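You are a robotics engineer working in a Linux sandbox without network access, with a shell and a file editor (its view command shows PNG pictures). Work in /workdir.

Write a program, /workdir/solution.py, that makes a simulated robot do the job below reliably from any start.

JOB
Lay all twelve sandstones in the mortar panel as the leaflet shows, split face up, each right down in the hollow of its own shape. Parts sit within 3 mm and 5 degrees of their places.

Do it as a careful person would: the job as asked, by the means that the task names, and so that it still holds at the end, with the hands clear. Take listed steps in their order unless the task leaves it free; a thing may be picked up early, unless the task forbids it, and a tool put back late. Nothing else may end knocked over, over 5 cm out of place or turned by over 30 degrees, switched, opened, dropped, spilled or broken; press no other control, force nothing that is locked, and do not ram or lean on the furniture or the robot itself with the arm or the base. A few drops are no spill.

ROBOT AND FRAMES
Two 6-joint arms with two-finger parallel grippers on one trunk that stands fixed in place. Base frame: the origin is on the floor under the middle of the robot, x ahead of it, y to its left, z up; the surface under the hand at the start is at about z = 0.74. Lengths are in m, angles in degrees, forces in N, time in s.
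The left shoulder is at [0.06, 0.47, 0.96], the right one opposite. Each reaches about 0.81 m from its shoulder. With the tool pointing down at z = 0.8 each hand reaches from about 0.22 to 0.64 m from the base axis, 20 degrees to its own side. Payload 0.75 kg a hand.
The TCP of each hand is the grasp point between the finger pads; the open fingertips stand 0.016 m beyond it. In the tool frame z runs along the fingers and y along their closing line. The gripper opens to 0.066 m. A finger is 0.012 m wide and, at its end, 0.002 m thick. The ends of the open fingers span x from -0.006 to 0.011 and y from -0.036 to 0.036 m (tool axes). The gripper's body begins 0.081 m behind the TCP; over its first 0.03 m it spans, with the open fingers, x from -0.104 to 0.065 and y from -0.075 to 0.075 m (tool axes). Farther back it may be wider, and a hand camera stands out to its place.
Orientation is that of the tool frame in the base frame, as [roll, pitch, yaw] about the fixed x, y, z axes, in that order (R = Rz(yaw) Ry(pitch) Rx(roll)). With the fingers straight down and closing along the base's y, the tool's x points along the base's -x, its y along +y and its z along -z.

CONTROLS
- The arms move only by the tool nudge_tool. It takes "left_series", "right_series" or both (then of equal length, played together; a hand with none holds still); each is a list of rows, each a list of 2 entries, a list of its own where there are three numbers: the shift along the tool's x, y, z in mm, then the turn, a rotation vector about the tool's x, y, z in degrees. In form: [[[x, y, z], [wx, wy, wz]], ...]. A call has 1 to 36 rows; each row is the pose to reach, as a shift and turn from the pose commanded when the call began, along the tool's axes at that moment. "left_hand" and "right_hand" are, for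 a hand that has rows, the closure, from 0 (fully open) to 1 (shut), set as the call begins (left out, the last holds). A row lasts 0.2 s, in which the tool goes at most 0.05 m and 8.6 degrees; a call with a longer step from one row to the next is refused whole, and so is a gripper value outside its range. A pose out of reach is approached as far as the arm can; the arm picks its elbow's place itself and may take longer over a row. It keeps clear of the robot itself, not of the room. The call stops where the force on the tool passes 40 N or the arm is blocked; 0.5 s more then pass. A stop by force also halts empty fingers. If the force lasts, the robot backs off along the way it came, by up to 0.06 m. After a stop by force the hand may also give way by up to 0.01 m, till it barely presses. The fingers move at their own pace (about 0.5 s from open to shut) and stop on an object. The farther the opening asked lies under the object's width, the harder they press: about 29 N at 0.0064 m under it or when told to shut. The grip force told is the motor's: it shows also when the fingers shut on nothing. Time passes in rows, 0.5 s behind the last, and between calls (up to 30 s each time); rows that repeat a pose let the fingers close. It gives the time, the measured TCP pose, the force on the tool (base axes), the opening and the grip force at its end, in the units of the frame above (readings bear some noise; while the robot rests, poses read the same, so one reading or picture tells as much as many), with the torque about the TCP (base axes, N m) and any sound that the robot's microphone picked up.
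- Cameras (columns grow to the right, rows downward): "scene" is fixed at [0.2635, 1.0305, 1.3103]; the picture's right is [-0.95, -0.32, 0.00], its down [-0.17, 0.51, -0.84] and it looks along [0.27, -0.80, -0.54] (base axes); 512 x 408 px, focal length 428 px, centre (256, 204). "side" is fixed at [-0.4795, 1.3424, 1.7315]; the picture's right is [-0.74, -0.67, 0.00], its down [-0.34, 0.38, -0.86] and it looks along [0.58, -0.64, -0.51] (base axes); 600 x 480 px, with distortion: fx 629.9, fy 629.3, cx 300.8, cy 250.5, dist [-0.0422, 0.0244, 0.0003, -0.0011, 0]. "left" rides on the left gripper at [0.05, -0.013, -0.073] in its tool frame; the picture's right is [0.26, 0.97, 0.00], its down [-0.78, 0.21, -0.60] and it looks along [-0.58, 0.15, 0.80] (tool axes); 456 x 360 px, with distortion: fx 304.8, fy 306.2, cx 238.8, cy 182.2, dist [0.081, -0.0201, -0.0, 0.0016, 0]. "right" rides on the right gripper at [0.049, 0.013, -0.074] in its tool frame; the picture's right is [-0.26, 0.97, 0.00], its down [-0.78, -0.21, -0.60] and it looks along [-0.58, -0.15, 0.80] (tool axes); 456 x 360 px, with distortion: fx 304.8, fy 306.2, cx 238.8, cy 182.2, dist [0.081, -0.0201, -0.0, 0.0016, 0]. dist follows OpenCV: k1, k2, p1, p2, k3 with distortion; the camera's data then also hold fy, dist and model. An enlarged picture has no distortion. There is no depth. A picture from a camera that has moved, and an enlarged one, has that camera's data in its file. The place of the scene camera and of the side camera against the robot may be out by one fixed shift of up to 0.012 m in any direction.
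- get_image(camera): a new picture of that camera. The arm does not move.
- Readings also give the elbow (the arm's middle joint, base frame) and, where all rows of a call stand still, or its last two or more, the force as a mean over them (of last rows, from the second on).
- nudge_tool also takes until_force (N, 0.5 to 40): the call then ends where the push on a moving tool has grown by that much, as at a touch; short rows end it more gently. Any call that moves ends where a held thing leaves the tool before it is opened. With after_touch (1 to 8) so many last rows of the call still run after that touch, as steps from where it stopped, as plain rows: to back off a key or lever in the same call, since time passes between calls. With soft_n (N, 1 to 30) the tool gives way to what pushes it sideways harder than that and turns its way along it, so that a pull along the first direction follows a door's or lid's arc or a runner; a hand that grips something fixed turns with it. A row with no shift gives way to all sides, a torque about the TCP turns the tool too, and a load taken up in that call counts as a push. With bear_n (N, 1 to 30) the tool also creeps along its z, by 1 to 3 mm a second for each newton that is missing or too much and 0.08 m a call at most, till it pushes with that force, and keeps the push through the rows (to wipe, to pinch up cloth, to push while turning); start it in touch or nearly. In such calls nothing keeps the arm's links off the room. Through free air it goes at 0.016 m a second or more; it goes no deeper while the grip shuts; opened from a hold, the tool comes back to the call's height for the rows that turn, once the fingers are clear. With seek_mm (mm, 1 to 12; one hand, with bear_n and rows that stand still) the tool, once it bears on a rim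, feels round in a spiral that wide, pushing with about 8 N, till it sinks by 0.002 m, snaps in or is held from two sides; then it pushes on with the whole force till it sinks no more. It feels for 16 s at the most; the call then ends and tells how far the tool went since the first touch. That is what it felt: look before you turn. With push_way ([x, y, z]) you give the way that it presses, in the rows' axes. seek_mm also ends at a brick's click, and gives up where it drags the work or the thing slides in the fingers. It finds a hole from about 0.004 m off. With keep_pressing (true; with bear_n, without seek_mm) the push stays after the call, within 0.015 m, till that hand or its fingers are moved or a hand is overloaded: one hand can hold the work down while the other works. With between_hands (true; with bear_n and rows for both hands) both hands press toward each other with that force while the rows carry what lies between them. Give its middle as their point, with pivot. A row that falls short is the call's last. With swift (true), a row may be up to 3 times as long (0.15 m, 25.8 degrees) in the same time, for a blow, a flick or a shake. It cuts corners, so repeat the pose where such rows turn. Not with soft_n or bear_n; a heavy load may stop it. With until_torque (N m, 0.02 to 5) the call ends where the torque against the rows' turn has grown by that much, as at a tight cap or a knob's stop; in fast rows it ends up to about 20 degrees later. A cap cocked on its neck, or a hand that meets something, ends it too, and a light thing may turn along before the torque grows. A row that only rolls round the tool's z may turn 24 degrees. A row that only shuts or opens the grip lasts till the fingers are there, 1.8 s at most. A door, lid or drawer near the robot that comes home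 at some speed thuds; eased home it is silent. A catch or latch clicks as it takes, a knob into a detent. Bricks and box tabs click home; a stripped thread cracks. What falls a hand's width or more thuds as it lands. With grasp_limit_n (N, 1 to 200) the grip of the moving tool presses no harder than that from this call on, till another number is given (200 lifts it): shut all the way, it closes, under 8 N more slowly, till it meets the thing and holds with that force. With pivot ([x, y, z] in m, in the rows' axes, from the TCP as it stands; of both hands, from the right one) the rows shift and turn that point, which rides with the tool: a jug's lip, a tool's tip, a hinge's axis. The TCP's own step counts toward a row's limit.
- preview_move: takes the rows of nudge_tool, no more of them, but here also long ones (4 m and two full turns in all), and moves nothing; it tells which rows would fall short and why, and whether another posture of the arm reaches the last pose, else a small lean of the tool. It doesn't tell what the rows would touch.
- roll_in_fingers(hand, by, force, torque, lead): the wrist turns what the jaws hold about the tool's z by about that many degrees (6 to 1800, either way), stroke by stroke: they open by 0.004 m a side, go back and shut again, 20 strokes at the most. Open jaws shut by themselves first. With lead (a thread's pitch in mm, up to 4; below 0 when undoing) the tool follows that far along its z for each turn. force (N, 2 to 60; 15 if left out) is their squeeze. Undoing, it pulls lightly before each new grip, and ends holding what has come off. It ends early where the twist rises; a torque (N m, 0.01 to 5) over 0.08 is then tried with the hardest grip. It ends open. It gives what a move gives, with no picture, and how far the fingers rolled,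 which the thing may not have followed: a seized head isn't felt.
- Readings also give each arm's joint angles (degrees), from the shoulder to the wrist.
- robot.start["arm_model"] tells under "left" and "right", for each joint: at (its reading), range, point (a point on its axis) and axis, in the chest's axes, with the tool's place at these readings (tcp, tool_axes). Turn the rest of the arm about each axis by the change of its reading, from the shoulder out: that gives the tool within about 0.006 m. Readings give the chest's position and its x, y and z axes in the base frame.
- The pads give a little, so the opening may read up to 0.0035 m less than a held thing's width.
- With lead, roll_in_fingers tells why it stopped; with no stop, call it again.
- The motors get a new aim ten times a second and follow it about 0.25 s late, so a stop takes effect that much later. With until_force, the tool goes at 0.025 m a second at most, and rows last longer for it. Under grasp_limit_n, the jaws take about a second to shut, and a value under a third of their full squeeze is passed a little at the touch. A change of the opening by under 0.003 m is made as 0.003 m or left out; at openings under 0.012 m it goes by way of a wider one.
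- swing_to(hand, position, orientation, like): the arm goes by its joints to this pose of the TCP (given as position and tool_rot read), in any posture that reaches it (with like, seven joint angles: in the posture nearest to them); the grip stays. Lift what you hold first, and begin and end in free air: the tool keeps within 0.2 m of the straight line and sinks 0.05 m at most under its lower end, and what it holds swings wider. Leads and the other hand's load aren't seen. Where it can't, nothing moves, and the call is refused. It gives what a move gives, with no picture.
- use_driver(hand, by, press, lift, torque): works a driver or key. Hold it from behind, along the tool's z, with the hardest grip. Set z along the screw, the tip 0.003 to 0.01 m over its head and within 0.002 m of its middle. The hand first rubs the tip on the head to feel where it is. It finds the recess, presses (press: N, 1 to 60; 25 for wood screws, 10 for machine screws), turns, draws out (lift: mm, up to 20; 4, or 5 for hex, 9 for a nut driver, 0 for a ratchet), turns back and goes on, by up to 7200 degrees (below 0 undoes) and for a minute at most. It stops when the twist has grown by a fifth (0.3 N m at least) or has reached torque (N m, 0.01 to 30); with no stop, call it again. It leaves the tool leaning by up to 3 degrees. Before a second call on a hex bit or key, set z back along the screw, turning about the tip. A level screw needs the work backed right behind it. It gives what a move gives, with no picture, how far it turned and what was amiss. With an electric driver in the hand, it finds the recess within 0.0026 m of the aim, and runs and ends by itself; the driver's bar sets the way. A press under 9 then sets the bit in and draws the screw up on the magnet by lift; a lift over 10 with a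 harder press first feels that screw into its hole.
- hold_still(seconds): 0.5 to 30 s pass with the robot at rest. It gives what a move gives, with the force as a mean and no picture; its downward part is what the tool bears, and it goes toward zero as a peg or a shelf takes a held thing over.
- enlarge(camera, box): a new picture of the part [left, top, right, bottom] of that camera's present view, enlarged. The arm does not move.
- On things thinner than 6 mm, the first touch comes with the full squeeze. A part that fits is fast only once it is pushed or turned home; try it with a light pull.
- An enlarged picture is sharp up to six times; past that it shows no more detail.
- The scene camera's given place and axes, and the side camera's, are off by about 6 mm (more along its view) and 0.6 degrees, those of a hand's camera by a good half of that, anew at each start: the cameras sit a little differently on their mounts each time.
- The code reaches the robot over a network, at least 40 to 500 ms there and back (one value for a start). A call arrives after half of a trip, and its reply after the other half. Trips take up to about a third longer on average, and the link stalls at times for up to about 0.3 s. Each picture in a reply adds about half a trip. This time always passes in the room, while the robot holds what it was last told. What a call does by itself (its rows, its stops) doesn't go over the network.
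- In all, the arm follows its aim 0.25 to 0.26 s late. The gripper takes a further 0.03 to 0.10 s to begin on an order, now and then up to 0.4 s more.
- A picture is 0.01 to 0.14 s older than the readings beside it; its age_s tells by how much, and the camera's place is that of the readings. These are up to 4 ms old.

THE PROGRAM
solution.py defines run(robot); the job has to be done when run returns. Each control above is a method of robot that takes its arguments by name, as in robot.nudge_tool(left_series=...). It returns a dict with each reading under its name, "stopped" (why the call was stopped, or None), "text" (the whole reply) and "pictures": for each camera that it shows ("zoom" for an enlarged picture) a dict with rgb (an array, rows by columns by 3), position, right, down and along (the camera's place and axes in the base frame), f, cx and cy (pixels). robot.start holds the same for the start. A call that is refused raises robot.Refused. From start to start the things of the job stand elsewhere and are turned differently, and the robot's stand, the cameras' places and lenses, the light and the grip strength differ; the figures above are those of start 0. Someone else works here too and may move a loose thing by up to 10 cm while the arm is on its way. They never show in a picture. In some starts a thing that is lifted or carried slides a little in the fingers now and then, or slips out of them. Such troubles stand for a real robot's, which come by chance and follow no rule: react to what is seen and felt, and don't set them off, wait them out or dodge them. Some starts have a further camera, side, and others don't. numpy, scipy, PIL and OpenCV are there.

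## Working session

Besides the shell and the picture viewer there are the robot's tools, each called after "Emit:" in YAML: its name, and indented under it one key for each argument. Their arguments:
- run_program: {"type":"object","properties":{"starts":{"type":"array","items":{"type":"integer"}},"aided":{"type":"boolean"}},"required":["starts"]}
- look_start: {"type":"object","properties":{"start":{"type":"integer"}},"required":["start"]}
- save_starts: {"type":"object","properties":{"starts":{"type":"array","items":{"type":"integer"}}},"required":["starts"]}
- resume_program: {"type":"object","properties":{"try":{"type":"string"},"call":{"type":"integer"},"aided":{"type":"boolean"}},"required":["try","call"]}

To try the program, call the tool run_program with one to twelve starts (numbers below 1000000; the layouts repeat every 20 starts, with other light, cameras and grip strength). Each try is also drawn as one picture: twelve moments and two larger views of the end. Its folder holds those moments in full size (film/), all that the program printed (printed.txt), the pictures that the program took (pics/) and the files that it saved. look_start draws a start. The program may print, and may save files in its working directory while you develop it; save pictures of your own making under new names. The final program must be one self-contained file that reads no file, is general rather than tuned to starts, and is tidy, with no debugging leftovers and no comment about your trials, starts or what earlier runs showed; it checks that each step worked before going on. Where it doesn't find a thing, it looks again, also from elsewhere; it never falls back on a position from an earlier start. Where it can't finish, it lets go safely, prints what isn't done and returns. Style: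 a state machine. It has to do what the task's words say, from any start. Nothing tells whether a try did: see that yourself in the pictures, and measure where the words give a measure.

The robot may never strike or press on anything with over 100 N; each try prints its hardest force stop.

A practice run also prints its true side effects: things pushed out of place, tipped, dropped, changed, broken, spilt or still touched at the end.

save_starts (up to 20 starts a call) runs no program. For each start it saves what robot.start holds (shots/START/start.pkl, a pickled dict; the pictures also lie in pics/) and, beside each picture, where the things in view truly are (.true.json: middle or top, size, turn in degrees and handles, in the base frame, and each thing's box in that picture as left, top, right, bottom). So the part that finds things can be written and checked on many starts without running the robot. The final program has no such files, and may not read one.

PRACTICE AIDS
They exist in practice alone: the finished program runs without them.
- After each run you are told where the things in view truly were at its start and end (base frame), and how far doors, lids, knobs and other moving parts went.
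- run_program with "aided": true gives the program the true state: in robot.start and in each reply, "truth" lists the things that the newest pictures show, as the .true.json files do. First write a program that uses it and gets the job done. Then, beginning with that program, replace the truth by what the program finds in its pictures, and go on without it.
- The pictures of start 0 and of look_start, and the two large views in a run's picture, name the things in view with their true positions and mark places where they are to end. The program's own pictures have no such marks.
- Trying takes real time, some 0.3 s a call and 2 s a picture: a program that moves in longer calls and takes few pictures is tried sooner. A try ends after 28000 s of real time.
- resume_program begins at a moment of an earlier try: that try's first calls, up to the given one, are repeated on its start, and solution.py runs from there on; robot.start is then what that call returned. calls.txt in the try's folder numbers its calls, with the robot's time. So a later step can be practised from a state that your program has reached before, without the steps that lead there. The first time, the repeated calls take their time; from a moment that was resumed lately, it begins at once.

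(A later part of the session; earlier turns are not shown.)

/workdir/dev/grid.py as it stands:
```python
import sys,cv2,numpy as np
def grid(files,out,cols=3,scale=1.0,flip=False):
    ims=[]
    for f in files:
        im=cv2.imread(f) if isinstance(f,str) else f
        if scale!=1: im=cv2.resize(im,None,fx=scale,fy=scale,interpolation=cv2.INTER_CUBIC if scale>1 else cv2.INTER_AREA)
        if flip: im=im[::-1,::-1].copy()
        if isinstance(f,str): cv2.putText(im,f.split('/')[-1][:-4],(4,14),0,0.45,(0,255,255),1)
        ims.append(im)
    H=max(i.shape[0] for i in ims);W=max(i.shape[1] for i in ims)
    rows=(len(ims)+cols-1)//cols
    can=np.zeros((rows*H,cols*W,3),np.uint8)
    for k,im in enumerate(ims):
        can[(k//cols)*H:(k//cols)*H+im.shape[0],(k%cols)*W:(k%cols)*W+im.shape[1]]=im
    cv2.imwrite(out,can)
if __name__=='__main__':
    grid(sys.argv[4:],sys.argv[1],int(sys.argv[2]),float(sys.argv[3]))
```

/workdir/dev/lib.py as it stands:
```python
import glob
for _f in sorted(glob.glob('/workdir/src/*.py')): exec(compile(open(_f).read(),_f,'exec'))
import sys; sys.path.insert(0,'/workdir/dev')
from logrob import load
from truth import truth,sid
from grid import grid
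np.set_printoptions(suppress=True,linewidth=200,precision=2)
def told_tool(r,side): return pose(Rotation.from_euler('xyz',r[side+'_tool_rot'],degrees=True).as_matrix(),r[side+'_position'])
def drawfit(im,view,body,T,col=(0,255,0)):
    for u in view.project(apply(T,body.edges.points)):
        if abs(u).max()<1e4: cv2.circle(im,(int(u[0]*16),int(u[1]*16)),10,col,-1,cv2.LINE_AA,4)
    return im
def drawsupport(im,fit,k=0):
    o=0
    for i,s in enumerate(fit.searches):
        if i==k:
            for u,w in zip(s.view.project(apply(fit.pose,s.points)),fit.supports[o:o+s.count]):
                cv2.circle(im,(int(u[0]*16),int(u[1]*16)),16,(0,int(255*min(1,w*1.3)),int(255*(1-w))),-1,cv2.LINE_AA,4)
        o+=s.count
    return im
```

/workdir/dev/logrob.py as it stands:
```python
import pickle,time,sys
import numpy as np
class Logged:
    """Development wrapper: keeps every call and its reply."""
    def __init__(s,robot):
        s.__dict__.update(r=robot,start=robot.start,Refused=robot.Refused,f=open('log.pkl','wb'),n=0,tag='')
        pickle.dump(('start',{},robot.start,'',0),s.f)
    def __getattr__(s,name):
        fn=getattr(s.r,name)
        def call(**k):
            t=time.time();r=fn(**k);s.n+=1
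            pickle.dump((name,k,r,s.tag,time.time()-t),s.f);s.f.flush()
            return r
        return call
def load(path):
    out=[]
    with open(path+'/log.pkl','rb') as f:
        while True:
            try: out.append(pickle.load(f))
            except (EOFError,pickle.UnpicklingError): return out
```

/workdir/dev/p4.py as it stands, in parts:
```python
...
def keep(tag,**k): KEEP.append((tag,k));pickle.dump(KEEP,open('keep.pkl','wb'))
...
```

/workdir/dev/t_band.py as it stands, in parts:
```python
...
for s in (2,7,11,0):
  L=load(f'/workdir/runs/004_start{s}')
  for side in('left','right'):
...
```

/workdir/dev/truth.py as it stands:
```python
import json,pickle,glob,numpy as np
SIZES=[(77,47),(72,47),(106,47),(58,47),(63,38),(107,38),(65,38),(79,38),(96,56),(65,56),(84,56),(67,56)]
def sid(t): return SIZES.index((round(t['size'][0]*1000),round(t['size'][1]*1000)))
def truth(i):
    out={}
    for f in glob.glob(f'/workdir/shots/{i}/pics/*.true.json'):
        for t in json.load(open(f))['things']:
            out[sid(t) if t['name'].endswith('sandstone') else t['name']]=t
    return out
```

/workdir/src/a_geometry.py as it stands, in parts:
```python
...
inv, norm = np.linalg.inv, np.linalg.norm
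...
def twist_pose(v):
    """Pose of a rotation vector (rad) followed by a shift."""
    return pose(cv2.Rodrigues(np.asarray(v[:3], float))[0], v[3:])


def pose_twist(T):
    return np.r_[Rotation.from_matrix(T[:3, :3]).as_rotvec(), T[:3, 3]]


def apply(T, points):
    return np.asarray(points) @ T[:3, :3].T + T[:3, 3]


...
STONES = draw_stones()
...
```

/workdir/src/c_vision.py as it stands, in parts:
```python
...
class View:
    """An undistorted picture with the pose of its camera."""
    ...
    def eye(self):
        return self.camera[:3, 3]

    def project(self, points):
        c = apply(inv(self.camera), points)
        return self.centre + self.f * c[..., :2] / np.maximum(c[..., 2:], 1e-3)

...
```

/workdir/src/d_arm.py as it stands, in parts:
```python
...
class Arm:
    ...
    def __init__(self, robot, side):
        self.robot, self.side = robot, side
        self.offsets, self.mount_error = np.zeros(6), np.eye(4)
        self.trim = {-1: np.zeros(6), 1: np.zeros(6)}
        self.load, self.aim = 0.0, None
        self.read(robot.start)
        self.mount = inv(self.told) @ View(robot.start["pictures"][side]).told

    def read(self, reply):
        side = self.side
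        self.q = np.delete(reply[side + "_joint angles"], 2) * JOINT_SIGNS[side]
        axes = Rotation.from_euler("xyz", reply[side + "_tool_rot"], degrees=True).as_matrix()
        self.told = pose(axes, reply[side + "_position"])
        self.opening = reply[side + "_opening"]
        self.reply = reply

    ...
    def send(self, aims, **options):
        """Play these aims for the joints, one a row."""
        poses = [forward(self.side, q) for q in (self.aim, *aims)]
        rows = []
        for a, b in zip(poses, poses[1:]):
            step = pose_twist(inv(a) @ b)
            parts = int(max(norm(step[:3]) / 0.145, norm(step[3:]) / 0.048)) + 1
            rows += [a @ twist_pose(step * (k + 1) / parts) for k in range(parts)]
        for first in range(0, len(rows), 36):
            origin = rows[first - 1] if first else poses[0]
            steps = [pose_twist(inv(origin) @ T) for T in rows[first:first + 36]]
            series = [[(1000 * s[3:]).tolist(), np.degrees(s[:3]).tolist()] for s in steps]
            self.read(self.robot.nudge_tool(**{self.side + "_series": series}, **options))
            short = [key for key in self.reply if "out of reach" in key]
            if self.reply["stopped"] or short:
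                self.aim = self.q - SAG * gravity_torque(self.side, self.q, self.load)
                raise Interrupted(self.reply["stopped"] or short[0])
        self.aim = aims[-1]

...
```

Emit:
run_program:
  starts: [0,10]

```text
start 0: the program ran to its end; ended at 335 s after 173 calls; force stops 0; side effects: none; picture: runs/005_start0/film.png
truly, at the start (base frame, m): mortar panel middle [0.483, 0.192, 0.753], turned -30.0 degrees; orange sandstone middle [0.383, -0.211, 0.764], turned -63.0 degrees; cream sandstone middle [0.551, 0.622, 0.764], turned -144.0 degrees; brown sandstone middle [0.667, -0.212, 0.764], turned -130.0 degrees; yellow sandstone middle [0.675, 0.617, 0.764], turned 54.0 degrees; beige sandstone middle [0.563, -0.271, 0.764], turned -91.0 degrees; red sandstone middle [0.517, -0.083, 0.765], turned -93.0 degrees; yellow sandstone middle [0.395, 0.615, 0.764], turned -48.0 degrees; cream sandstone middle [0.663, 0.509, 0.764], turned 128.0 degrees; brown sandstone middle [0.636, -0.114, 0.765], turned 166.0 degrees; yellow sandstone middle [0.445, 0.427, 0.764], turned -107.0 degrees; beige sandstone middle [0.557, 0.513, 0.764], turned -2.0 degrees; orange sandstone middle [0.382, -0.091, 0.765], turned 14.0 degrees; second stone board middle [0.518, -0.145, 0.746], turned -90.0 degrees; teal t-shirt middle [0.445, -0.448, 0.762], its own corners (two of the hem, then the upper outer ends) [[0.468, -0.499, 0.743], [0.439, -0.444, 0.742], [0.507, -0.416, 0.741], [0.33, -0.492, 0.741]], the middle of its top edge [0.41, -0.403, 0.742], 22% lying open
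truly, at the end (base frame, m): mortar panel middle [0.483, 0.192, 0.753], turned -31.0 degrees; orange sandstone middle [0.383, -0.211, 0.764], turned -63.0 degrees; cream sandstone middle [0.551, 0.622, 0.764], turned -144.0 degrees; brown sandstone middle [0.667, -0.212, 0.764], turned -130.0 degrees; yellow sandstone middle [0.676, 0.617, 0.764], turned 54.0 degrees; beige sandstone middle [0.563, -0.271, 0.764], turned -91.0 degrees; red sandstone middle [0.517, -0.083, 0.765], turned -93.0 degrees; yellow sandstone middle [0.526, 0.171, 0.765], turned -31.0 degrees; cream sandstone middle [0.663, 0.509, 0.764], turned 128.0 degrees; brown sandstone middle [0.636, -0.114, 0.765], turned 166.0 degrees; yellow sandstone middle [0.478, 0.263, 0.765], turned -30.0 degrees; beige sandstone middle [0.574, 0.214, 0.778], turned -43.0 degrees; orange sandstone middle [0.382, -0.091, 0.765], turned 14.0 degrees; teal t-shirt middle [0.445, -0.448, 0.762], its own corners (two of the hem, then the upper outer ends) [[0.468, -0.499, 0.743], [0.439, -0.444, 0.742], [0.507, -0.416, 0.741], [0.33, -0.492, 0.741]], the middle of its top edge [0.41, -0.403, 0.742], 22% lying open; first stone board middle [0.53, 0.515, 0.746], turned -90.0 degrees

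start 10: the program ran to its end; ended at 393 s after 161 calls; force stops 0; side effects: none; picture: runs/005_start10/film.png
truly, at the start (base frame, m): mortar panel middle [0.491, 0.19, 0.753], turned -5.0 degrees; orange sandstone middle [0.414, -0.274, 0.764], turned 65.0 degrees; cream sandstone middle [0.489, 0.559, 0.764], turned 115.0 degrees; brown sandstone middle [0.622, -0.217, 0.765], turned -88.0 degrees; yellow sandstone middle [0.624, 0.497, 0.764], turned -170.0 degrees; beige sandstone middle [0.55, -0.255, 0.764], turned -86.0 degrees; red sandstone middle [0.508, -0.084, 0.765], turned -90.0 degrees; yellow sandstone middle [0.357, 0.525, 0.76], turned 32.0 degrees; cream sandstone middle [0.651, 0.364, 0.76], turned -166.0 degrees; brown sandstone middle [0.611, -0.089, 0.765], turned -29.0 degrees; yellow sandstone middle [0.395, 0.434, 0.764], turned -112.0 degrees; beige sandstone middle [0.51, 0.404, 0.764], turned -97.0 degrees; orange sandstone middle [0.427, -0.135, 0.765], turned 87.0 degrees; second stone board middle [0.53, -0.155, 0.746], turned -90.0 degrees
truly, at the end (base frame, m): mortar panel middle [0.485, 0.194, 0.753], turned -5.0 degrees; orange sandstone middle [0.414, -0.274, 0.764], turned 65.0 degrees; cream sandstone middle [0.451, 0.141, 0.765], turned -5.0 degrees; brown sandstone middle [0.622, -0.217, 0.765], turned -88.0 degrees; yellow sandstone middle [0.624, 0.497, 0.764], turned -170.0 degrees; beige sandstone middle [0.55, -0.255, 0.764], turned -86.0 degrees; red sandstone middle [0.508, -0.084, 0.765], turned -90.0 degrees; yellow sandstone middle [0.357, 0.525, 0.76], turned 32.0 degrees; cream sandstone middle [0.651, 0.364, 0.76], turned -166.0 degrees; brown sandstone middle [0.611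, -0.089, 0.765], turned -29.0 degrees; yellow sandstone middle [0.448, 0.255, 0.765], turned -5.0 degrees; beige sandstone middle [0.541, 0.432, 0.764], turned -100.0 degrees; orange sandstone middle [0.427, -0.135, 0.765], turned 87.0 degrees; teal t-shirt middle [0.445, -0.448, 0.762], its own corners (two of the hem, then the upper outer ends) [[0.468, -0.499, 0.743], [0.439, -0.444, 0.742], [0.507, -0.416, 0.741], [0.33, -0.492, 0.741]], the middle of its top edge [0.41, -0.403, 0.742], 22% lying open; first stone board middle [0.517, 0.497, 0.746], turned -86.0 degrees
```

```bash
cd /workdir; cut -c1-170 runs/005_start0/notes.txt; echo; tail -n +17 runs/005_start10/notes.txt | grep -v ^open | cut -c1-170
```

```text
left 0.87 443 [-35.7  24.9  77.4   0.3  81.4   2.3]
left 0.82 427 [ -25.1   24.    92.4  -10.9   35.1 -160.2]
left 0.79 406 [ -35.4   57.3   24.     2.6  105.4 -158.9]
left 0.75 546 [-62.6   2.6 122.1  28.5  43.5 -71.2]
left 0.81 629 [-27.3 -29.3 124.   -2.4  70.8  10.5]
left 0.74 557 [ 21.2  -6.4 116.7 -24.1  76.9 110.1]
left 0.75 555 [  0.1  45.5  33.1 -15.  111.  120.9]
left 0.78 440 [-37.5   8.2 112.3  27.5  39.2 123.8]
right 0.70 613 [ 55.2  36.2  54.6   5.5  71.4 -17.6]
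right 0.70 582 [ 30.2  28.8  58.7  18.6  87.9 -76. ]
right 0.74 583 [ 40.3  53.1  25.5  12.7  94.  -58.4]
right 0.70 612 [ 44.8   9.2  93.9  13.6  57.5 -36.1]
right 0.73 613 [ 55.1  40.5  31.5   2.7 100.9 -18.7]
right 0.67 602 [ 62.    5.5 102.   -4.   47.9   9.6]
right 0.67 601 [ 70.9  33.2  69.6 -13.4  60.1  38.8]
right 0.78 528 [ 73.5  52.2  25.7 -16.5  89.4  51.4]
cal [0.27 0.65 0.62 0.48 0.29 0.55 0.46 0.65 0.37 0.56 0.52 0.23 0.35 0.44 0.23 0.38] 0.8394870758056641 [485.36 191.29] -30.59697885299643 {'name': 'mortar panel', 'cent
[ 0.42 -0.07  0.13 -1.45 -1.21  0.29] [  0.09  -0.07   0.    -0.16   1.93 -11.39]
[ 0.82  0.21 -0.11 -2.41 -0.59  4.38] [-0.11 -0.21  0.02 -3.79  0.96  0.09]
open 0.066 0.066
open 0.056 0.0561
open 0.047 0.0471
open 0.038 0.0381
open 0.025 0.0251
open 0.012 0.0121
open 0 0.0
stone 2 0.87 [560.85 513.49 754.64] -2.5788496303284307 0.5216092909138362 [0.56 0.51 0.76]
grip 0 0
pre [ 0.08 -0.31 -0.01  0.99  0.12 21.12]
down [ 0.21  0.3   0.03 -1.8  -0.97 -1.31]
shut 0.0466 0.04699999999999999 29.1 [ 0.11  0.3   0.03 -1.7  -1.02 -1.41]
lifted 0.0466 [-0.07  0.27 -0.44 -0.27  0.38 58.46]
held 0.89 44 [-0.08 -0.26 -0.12  1.97  0.49  1.09] 0.0466
hover [-0.01 -0.18  0.41  0.32  0.62 33.7 ]
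hover 0.87 43 [ 0.    0.63 -0.05  0.49  0.87  2.94] 0.0466
panel 0.67 81 [ 0.01 -0.06  0.06 -0.24  0.04  0.19]
hover [-0.09 -0.09  0.37 -1.08  0.75 16.27]
hover 0.88 41 [ 0.11 -0.28  0.01  0.75  0.76  1.61] 0.0466
panel 0.66 109 [ 0.02 -0.07  0.06 -0.25  0.15 -0.03]
hover [-0.09 -0.12 -0.11 -0.25 -0.52 15.06]
in [ 0.21 -1.31  0.03  6.96 -1.11  7.36] [-10.2, 5.0, 7.1]
released 0.0517 [ 0.11 -0.91  0.01  5.58 -0.96  7.82]
up [ 0.28 -1.51 -0.05  8.6  -0.6  34.46]
laid 0.57 0.76 [ 0.15 -0.19  0.33  0.32 -0.46  1.64] [-0.01 -0.    0.02 -0.1   0.09 -0.08]
panel grip 0.0 [ 0.01  0.3   1.47 -0.79  8.79 -5.3 ]
dragged 0.0 [-0.31 -1.4  -0.16  3.51 -1.96  4.91] [7.1, -3.9, -0.1]
panel now 0.6878895650622796 [ 0.09  0.07  0.03 -0.45  0.33  0.5 ] [ 0.09  0.07  0.03 33.01  2.69  0.5 ]
stone 1 0.85 [447.39 427.75 753.47] -107.202932426363 0.16730867348815284 [0.45 0.43 0.76]
grip 0 0
pre [-0.37 -0.21  0.24  1.3  -1.13 16.25]
down [-0.17 -0.05 -0.4   0.79 -0.75 -1.32]
shut 0.0464 0.04699999999999999 29.1 [-0.07  0.05 -0.4   0.45 -0.79 -1.51]
lifted 0.0464 [ 0.46 -0.22 -0.19  1.73  1.69 60.62]
held 0.86 41 [ 0.12 -2.69  0.04  0.28 -0.25  1.77] 0.0464
hover [ 0.14 -0.13  0.01  0.12  0.19 34.52]
hover 0.87 45 [-0.14 -2.3   0.43 -0.2   0.79  2.3 ] 0.0464
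panel 0.47 207 [ 0.08 -0.07 -0.03  0.37 -0.11  0.29]
hover [-0.07  0.16 -0.03 -0.83 -0.93 15.29]
hover 0.82 41 [-0.18 -5.92  0.46 -1.72  0.8   2.81] 0.0464
panel 0.48 164 [ 0.02  0.07 -0.04  0.58 -0.12  0.1 ]
hover [-0.05 -0.26  0.08  0.9   0.44 14.43]
in [-0.03 -0.36  0.21  0.    0.5   3.23] [-1.0, 0.2, 5.8]
released 0.0524 [-0.03 -0.26  0.21 -0.12  0.45  3.13]
up [-0.07 -0.76  0.16  3.02 -0.61 23.22]
laid 0.84 0.64 [-0.   -0.17  0.16  0.98  0.05  0.74] [ 0.07 -0.04 -0.03  0.48 -0.13  0.22]
stone 6 0.86 [397.56 614.4  753.73] -48.13551738321189 0.35382388162306544 [0.4  0.61 0.76]
grip 0 0
pre [ 0.17 -0.23  0.21  0.64 -0.15 20.21]
down [-0.11 -0.07  0.37  0.56 -0.01 -0.67]
shut 0.0374 0.038000000000000006 29.3 [-0.11 -0.07  0.17  0.49 -0.23 -0.97]
lifted 0.0374 [ 0.12 -0.04  0.48  0.54 -0.61 60.74]
held 0.87 53 [-0.11 -0.39 -0.08 -0.92  0.8   1.22] 0.0374
hover [ 0.05 -0.09 -0.    0.07  0.11 35.02]
hover 0.88 47 [-0.11 -0.26 -0.03 -0.8   0.62  1.83] 0.0374
panel 0.58 152 [ 0.07  0.12 -0.05 -0.   -0.26  0.48]
hover [ 0.17 -0.05  0.03 -0.67  1.4  12.74]
hover 0.87 31 [-0.21 -5.76  0.07 -2.84  0.72  3.42] 0.0374
panel 0.62 129 [ 0.05  0.09 -0.02 -0.05 -0.14  0.16]
hover [-0.02  0.24  0.1  -0.38  0.16 15.39]
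in [ 0.28  0.25 -0.01  0.31 -0.9   6.37] [-8.1, 4.8, 8.5]
released 0.0433 [ 0.19  0.15  0.    0.73 -1.18  6.28]
up [ 0.18 -0.05 -0.05  0.89 -0.93 28.16]
laid 0.84 0.67 [-0.02 -0.2   0.28  1.1  -1.05  0.37] [ 0.11  0.02 -0.07  0.09 -0.15  0.36]

cal [0.46 0.67 0.87 0.68 0.4  0.56 0.83 0.98 0.23 0.5  0.44 0.56 0.36 0.37 0.33 0.5 ] 0.8736748695373535 [487.83 193.21] -4.227138600984497 {'name': 'mortar panel', 'cent
[ 1.26 -0.06  0.09 -1.98  1.94 -1.32] [ 0.2   0.14 -0.01 -0.61  2.86  0.04]
[ 1.02  0.37 -0.56 -1.2  -0.89 -1.13] [ 0.31  0.16 -0.01 -5.21  0.14 -2.78]
stone 2 0.88 [506.32 407.   754.13] -96.36294156339824 0.27926213772475705 [0.51 0.4  0.76]
grip 0 0
pre [ 0.33  0.02  0.03 -0.46  1.38 20.52]
down [ 0.23 -0.15 -0.02 -0.1   1.55  8.46]
shut 0.0 0.04699999999999999 19.1 [ 0.83 -0.07 -0.03  0.34  4.81  8.2 ]
lifted 0.0 [ 0.02 -0.08  0.16  0.52 -0.71 60.95]
held 0.55 35 [-0.04  1.25 -0.01 -1.88  0.13  0.54] 0.0
hover [ 0.07 -0.1  -0.31 -0.21 -0.14 35.49]
hover 0.83 24 [ 0.15  0.02  0.14  1.34 -0.45  2.54] 0.0
panel 0.63 47 [ 0.03 -0.08 -0.02  0.09 -0.65  0.55]
hover [ 0.21 -0.24 -0.13 -0.33 -0.43 16.12]
hover 0.61 29 [ 0.1  -6.07 -0.12  8.6  -0.4  -1.36] 0.0
panel 0.32 93 [-0.1  -0.06 -0.03  0.12 -0.63 -0.05]
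hover [-0.1  -0.01  0.02  0.27 -0.38 15.63]
in [-0.07  0.28  0.08 -0.02  0.48 -1.76] [-0.7, 0.8, 2.3]
released 0.0517 [-0.07  0.18  0.09  0.2   0.91 -2.97]
up [ 0.2   0.29 -0.01 -0.54  2.01 15.04]
laid 0.67 0.80 [ 0.02 -0.3  -0.2   2.17  0.52  0.23] [ 0.02 -0.05  0.05  0.36 -0.86  0.34]
panel grip 0.0587 [-0.11  0.64 -0.15 -2.01 -0.58 -1.46]
stop stopped in row 17 (left hand): the held thing left the tool; the commanded pose is now the measured one
panel now 0.8213328421999964 [-0.09 -0.    0.52 -6.22  3.13  0.56] [-0.09 -0.    0.52 24.81 -9.62  0.56]
stone 1 0.82 [388.06 436.82 754.2 ] -110.51832330921079 0.20718482047839146 [0.4  0.43 0.76]
grip 0 0
pre [-0.13 -0.16 -0.37  0.73 -1.24 17.7 ]
down [-0.28  0.07  0.7  -0.14 -1.52 -1.35]
shut 0.0465 0.04699999999999999 24.0 [-0.18  0.07  0.7  -0.3  -1.43 -1.57]
lifted 0.0465 [-0.18 -0.14  0.04  0.1  -0.68 59.45]
held 0.77 40 [-0.13 -7.76  0.14  2.02  0.56  4.4 ] 0.0465
hover [ 0.13  0.4   0.06 -1.91  0.18 34.16]
hover 0.73 39 [ 0.07 -1.3  -0.11 -0.19  0.4   2.83] 0.0465
panel 0.84 118 [0.05 0.09 0.05 0.76 0.21 0.63]
hover [ 0.05 -0.38 -0.16 -0.32 -0.24 16.38]
hover 0.87 53 [ 0.12 -1.23 -0.37  0.34  0.54  1.51] 0.0465
panel 0.81 143 [0.11 0.08 0.08 0.38 0.29 0.41]
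hover [ 0.1  -0.31 -0.42  0.19 -0.1  15.06]
in [-0.14 -0.21  0.33  0.18 -0.64  1.49] [-3.3, 1.6, 3.4]
released 0.0525 [ 0.08 -0.02  0.43 -0.29  0.57 -0.3 ]
up [-0.18  0.01  0.56 -0.14 -0.05 19.2 ]
laid 0.85 0.78 [ 0.16 -0.41  0.09 -0.46 -0.99  0.81] [-0.03 -0.03  0.04  0.55  0.11  0.47]
stone 9 0.85 [484.18 563.54 753.73] 116.60911338569927 0.09458752003657692 [0.49 0.56 0.76]
grip 0 0
pre [ 0.06  0.06  0.22  0.26  0.15 20.69]
down [ 0.44 -0.13  0.21  0.47  2.81 -1.57]
shut 0.0555 0.05599999999999999 23.6 [ 0.14 -0.02  0.21  0.23  2.19 -1.89]
lifted 0.0555 [ 0.19 -0.03  0.15 -0.43  0.64 60.84]
held 0.86 58 [ 0.26 -0.96 -0.35  0.76 -0.9   2.05] 0.0555
hover [-0.05  0.08  0.32  0.05  0.18 34.52]
hover 0.86 57 [ 0.21 -0.87 -0.45  0.37 -0.07  2.4 ] 0.0555
panel 0.78 238 [ 0.06  0.04  0.01 -0.27  0.44  0.23]
hover [ 0.12  0.13 -0.09 -0.87  1.14 14.25]
hover 0.85 55 [ 0.52 -0.87 -0.28  0.07 -0.91  3.69] 0.0555
panel 0.83 168 [ 0.17  0.07  0.02 -0.07  0.39  0.37]
hover [-0.19 -0.04 -0.02  0.42 -0.7  14.77]
in [-0.27 -0.16 -0.17 -0.51 -1.95  3.09] [-1.9, 0.5, 6.3]
released 0.0604 [ 0.04 -0.07 -0.16 -0.89 -1.6   0.37]
up [-0.2  -0.24 -0.14 -0.4  -2.58 21.36]
laid 0.80 0.81 [-0.12 -0.54  0.27  0.75 -1.19  0.92] [ 0.1   0.   -0.   -0.29  0.5   0.52]
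```

```bash
cd /workdir/dev; cat >> lib.py <<'E'
import pickle
def keeps(d): return pickle.load(open(f'/workdir/runs/{d}/keep.pkl','rb'))
def mkview(d):
    v=View.__new__(View);v.rgb=d['rgb'];v.log=np.log(v.rgb.astype(np.float32)+12);v.f=d['f'];v.centre=d['centre'];v.camera=d['camera'];v.told=d['told'];v.clear=np.ones(v.rgb.shape[:2],np.uint8);v.d=d;return v
def bright(rgb,g=.7): return np.uint8(255*(rgb[...,::-1]/255.)**g).copy()
def mm(T): t=pose_twist(T);return np.r_[np.degrees(t[:3]),t[3:]*1000]
def label(im,t): cv2.putText(im,str(t),(4,14),0,0.5,(0,255,255),1);return im
E
python - <<'E'
from lib import *
ims=[]
for d in('005_start0','005_start10'):
  n=0
  for tag,k in keeps(d):
    if tag in('close','pre','held','hover','laid'):
        if n<6:
            v=mkview(k['v']);im=bright(v.rgb);drawfit(im,v,STONES[k['k']],k['pose']);ims.append(label(im,tag))
        n+=1
grid(ims,'/workdir/view/a.png',4,.95)
E
```

```text
(no output)
```

View /workdir/view/a.png

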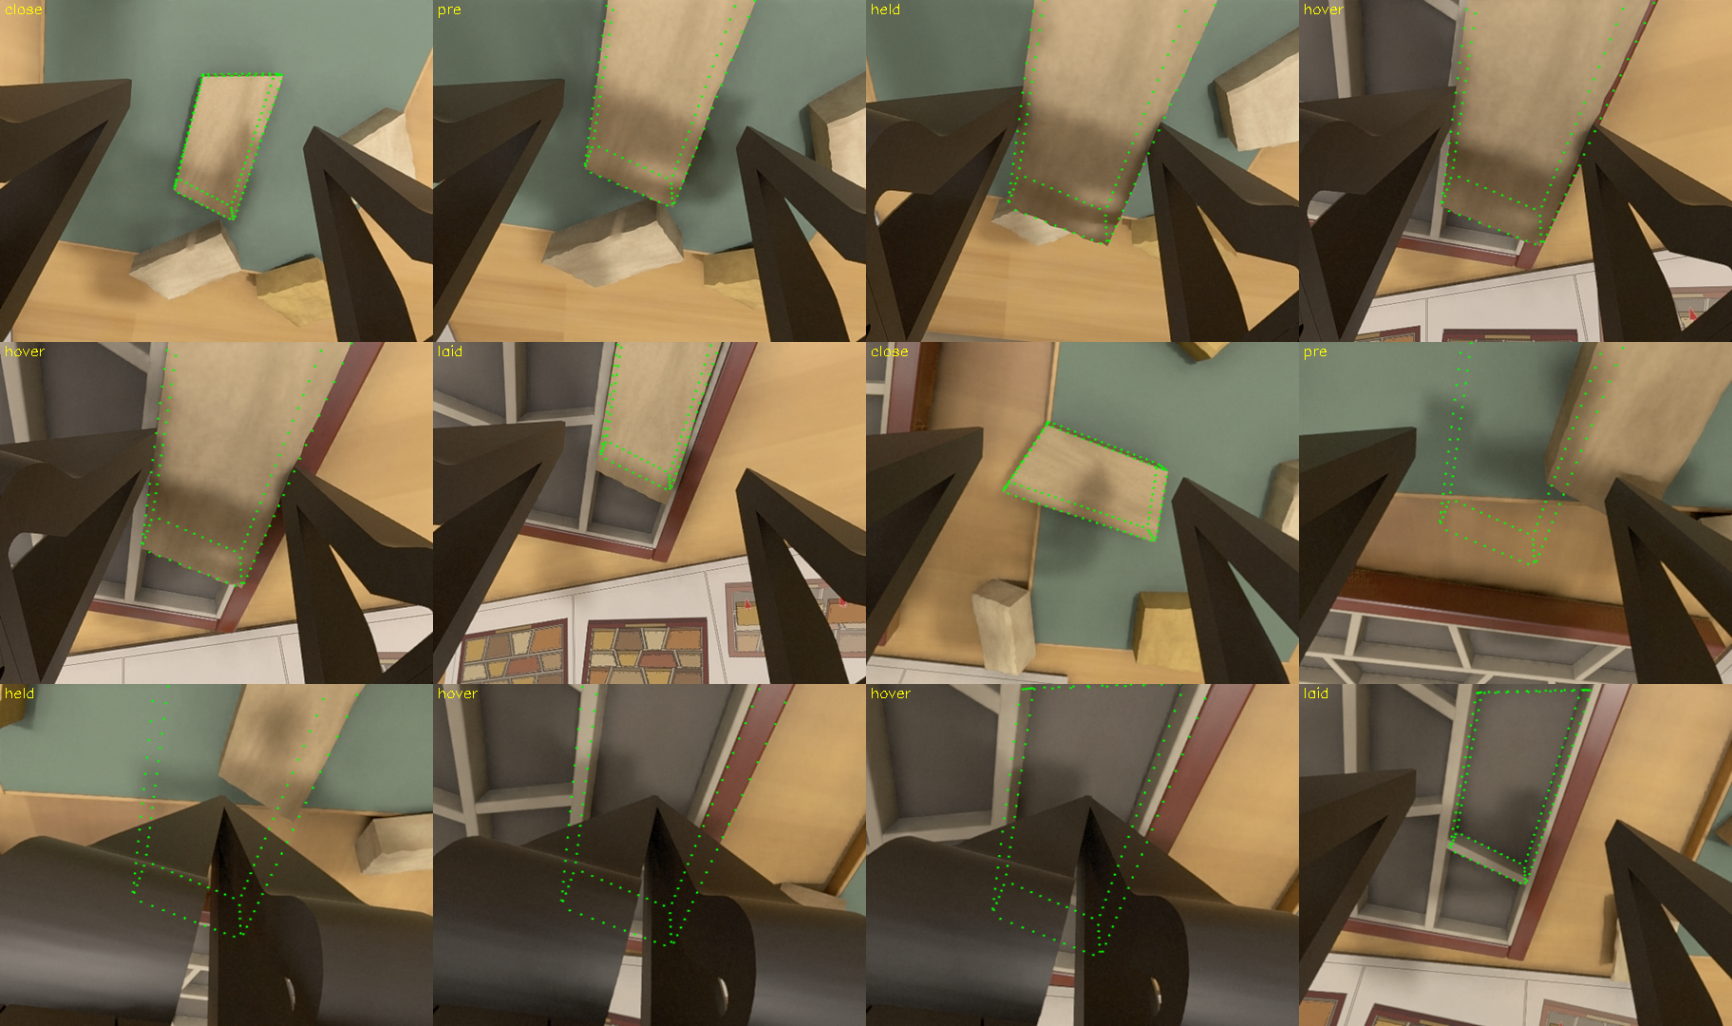

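```bash
cd /workdir/dev; python - <<'E'
from lib import *
ims=[]
for d in('005_start10',):
  for tag,k in keeps(d):
    if tag=='fingers':
        v=mkview(k['v']);im=bright(v.rgb,.45);o=k['v']['opening'];T=k['v']['tool']
        for sg in(-1,1):
            for p in([-.006,0,.016],[.006,0,.016],[0,0,0]):
                u=v.project(apply(T,np.array(p)+[0,sg*o/2,0]));cv2.circle(im,(int(u[0]*16),int(u[1]*16)),24,(0,255,0),-1,cv2.LINE_AA,4)
        ims.append(label(im,o))
grid(ims[:6],'/workdir/view/a.png',3,1.25)
E
```

```text
(no output)
```

View /workdir/view/a.png

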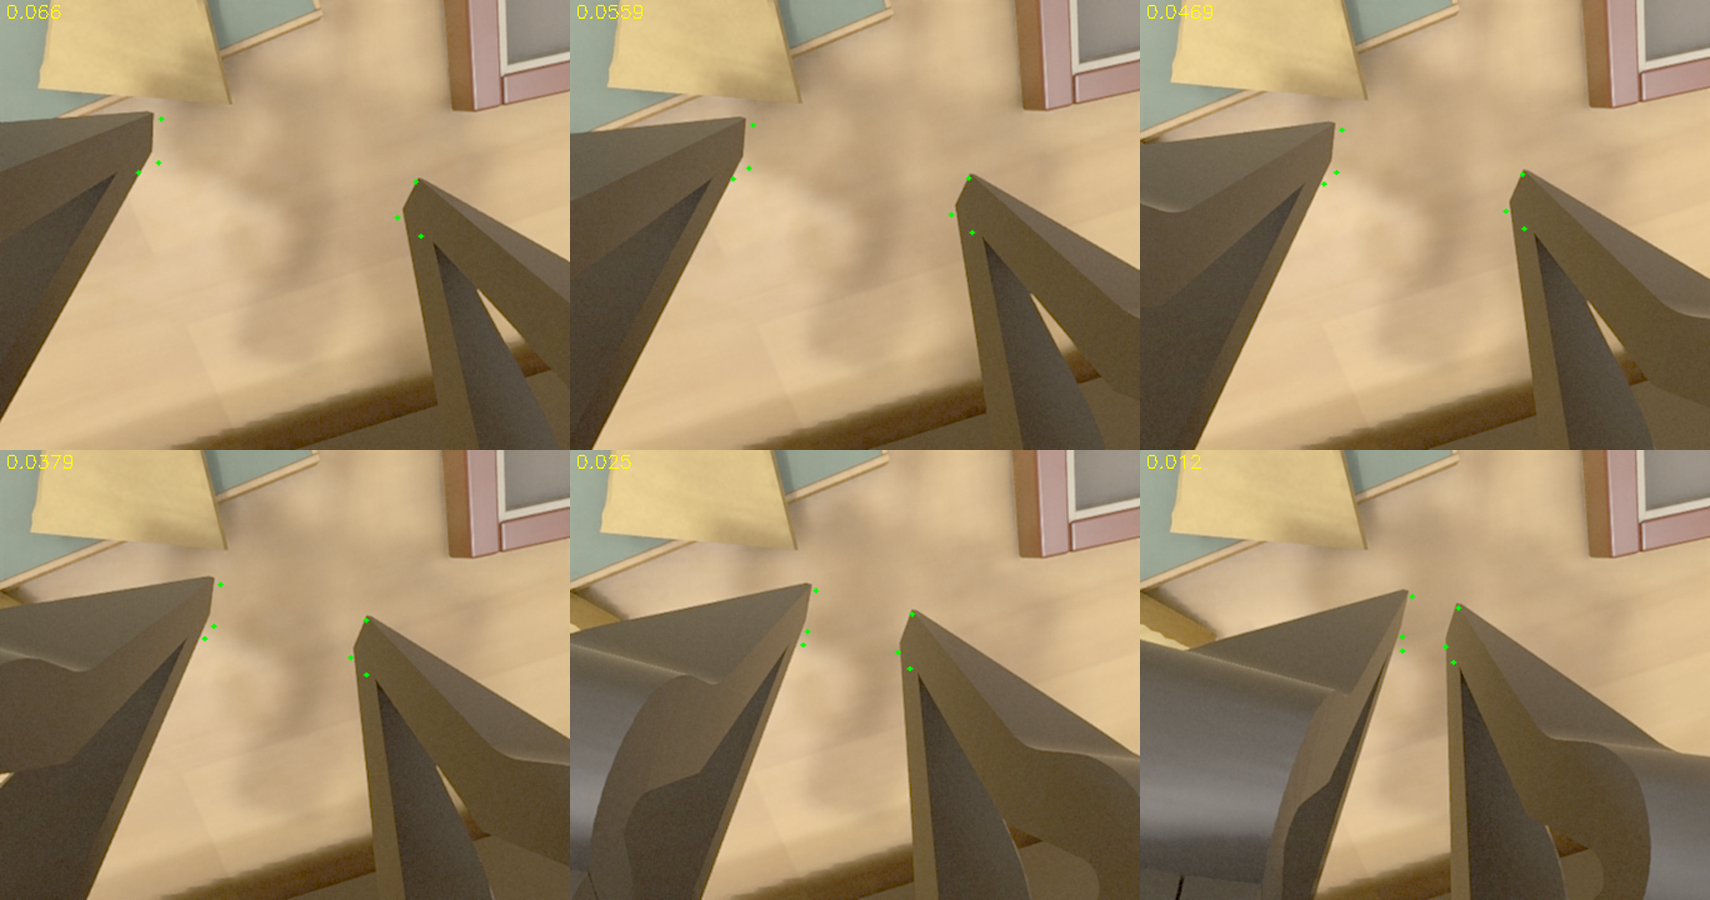

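```bash
cd /workdir/dev; cat > t_finger.py <<'E'
from lib import *
from scipy.ndimage import distance_transform_edt as edt, map_coordinates
sets=[]  # (side, nominal mount, calibrated error, [(opening, rgb, f, centre)])
for d in('005_start0','005_start10'):
    K=[k['v'] for t,k in keeps(d) if t=='fingers']
    sets.append(dict(side='left',mount=K[0]['mount'],err=K[0]['mount_error'],ims=[(k['opening'],k['rgb'],k['f'],k['centre']) for k in K if k['opening']>.02]))
for s in(2,7,11,0):
    L=load(f'/workdir/runs/004_start{s}')
    for side in('left','right'):
        V=[];M=[]
        for name,k,r,tag,_ in L:
            if name=='nudge_tool': last=r
            if name=='enlarge' and tag==(side,'cal') and last[side+'_opening']>.065: v=View(r['pictures']['zoom']);V.append(v.rgb);M.append(pose_twist(inv(told_tool(last,side))@v.told))
        sets.append(dict(side=side,mount=twist_pose(np.mean(M,0)),err=np.eye(4),ims=[(.066,np.uint8(np.percentile(V,70,axis=0)),v.f,v.centre)]))
for S in sets:
    S['sd']=[]
    for o,rgb,f,c in S['ims']:
        g=cv2.resize(cv2.GaussianBlur(rgb[...,0].astype(np.float32),(0,0),.7),None,fx=3,fy=3,interpolation=cv2.INTER_LINEAR)
        lo,hi=np.percentile(g,12),np.percentile(g[:500,500:900],50);m=g<(lo+hi)/2*.9
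        S['sd'].append(cv2.GaussianBlur(np.float32(edt(~m)-edt(m))/3,(0,0),1))
def lines(p,sg,o):
    xa,xb,t,ax,ay,bx,by=p;h=o/2
    A=np.array([xa,sg*h,.016]);B=np.array([xb,sg*h,.016]);C=np.array([xa,sg*(h+t),.016])
    return [(A,B,np.linspace(.25,.75,8)),(C,C+[ax,sg*ay,-.04],np.linspace(.08,.75,10)),(B,B+[bx,sg*by,-.04],np.linspace(.08,.8,10))]
def res(x,draw=None):
    out=[]
    for n,S in enumerate(sets):
        E=twist_pose(np.r_[x[14+6*n:17+6*n]*.001,x[17+6*n:20+6*n]*.001]);Ci=inv(E@S['mount'])
        for (o,rgb,f,c),sd in zip(S['ims'],S['sd']):
            for sg in(-1,1):
                for a,b,t in lines(x[:7]*.001+(x[7:14]*.001*sg),sg,o):
                    P=apply(Ci,a+t[:,None]*(b-a));u=c+f*P[:,:2]/P[:,2:]
                    ok=(u>2).all(1)&(u<[453,357]).all(1)
                    out.append(map_coordinates(sd,(u[:,::-1].T+.5)*3-.5,order=1,mode='nearest')*ok)
                    if draw is not None:
                        im=draw.setdefault((n,o),bright(rgb))
                        for w in u: cv2.circle(im,(int(w[0]*16),int(w[1]*16)),20,(0,255,0),-1,cv2.LINE_AA,4)
        out.append(x[14+6*n:17+6*n]/4);out.append((x[17+6*n:20+6*n]-S['err'][:3,3]*1000)/(1.5 if n<2 else 3)/[1,1,2])
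    return np.r_[np.concatenate(out),x[7:14]*.3,(x[2]-2)*2]
x=np.r_[6,-5,2,14,14,-8,0,np.zeros(7),np.concatenate([np.r_[0,0,0,S['err'][:3,3]*1000] for S in sets])]
for fs in(5,1): x=least_squares(res,x,loss='soft_l1',f_scale=fs,diff_step=None,x_scale=1,max_nfev=40,jac='3-point').x
print(x[:7],x[7:14],np.median(abs(res(x))));print(x[14:].reshape(-1,6))
D={};res(x,D);grid([D[k] for k in list(D)[::3]][:6],'/workdir/view/a.png',3,1)
E
time python t_finger.py
```

```text
[  8.02  -1.33   1.78   9.66  12.48 -13.04   3.34] [ 0.08 -0.02 -0.18  0.38 -1.53  0.58 -0.28] 0.32765860855579376
[[ 2.87 -0.23 -3.89 -0.45  1.18 -8.57]
 [ 2.91  5.68 -1.32 -0.23  2.73  3.09]
 [ 0.61 -1.02 -3.83  0.67 -1.82  3.53]
 [-0.66  0.46  5.85 -1.04 -2.05 -0.4 ]
 [-4.51 -0.31 -7.84 -0.99 -3.75  4.82]
 [ 4.12  1.18 -0.84  0.2  -0.91  2.86]
 [ 4.4   1.46 -9.51  2.97  0.1   1.85]
 [ 0.33  3.02  3.3  -0.11  0.4   1.62]
 [ 0.11 -8.41  6.39  1.4   1.88 -8.01]
 [-1.06 -2.23  3.94 -2.08  1.13  1.78]]
real	0m36.084s
user	0m43.296s
sys	0m0.381s
```

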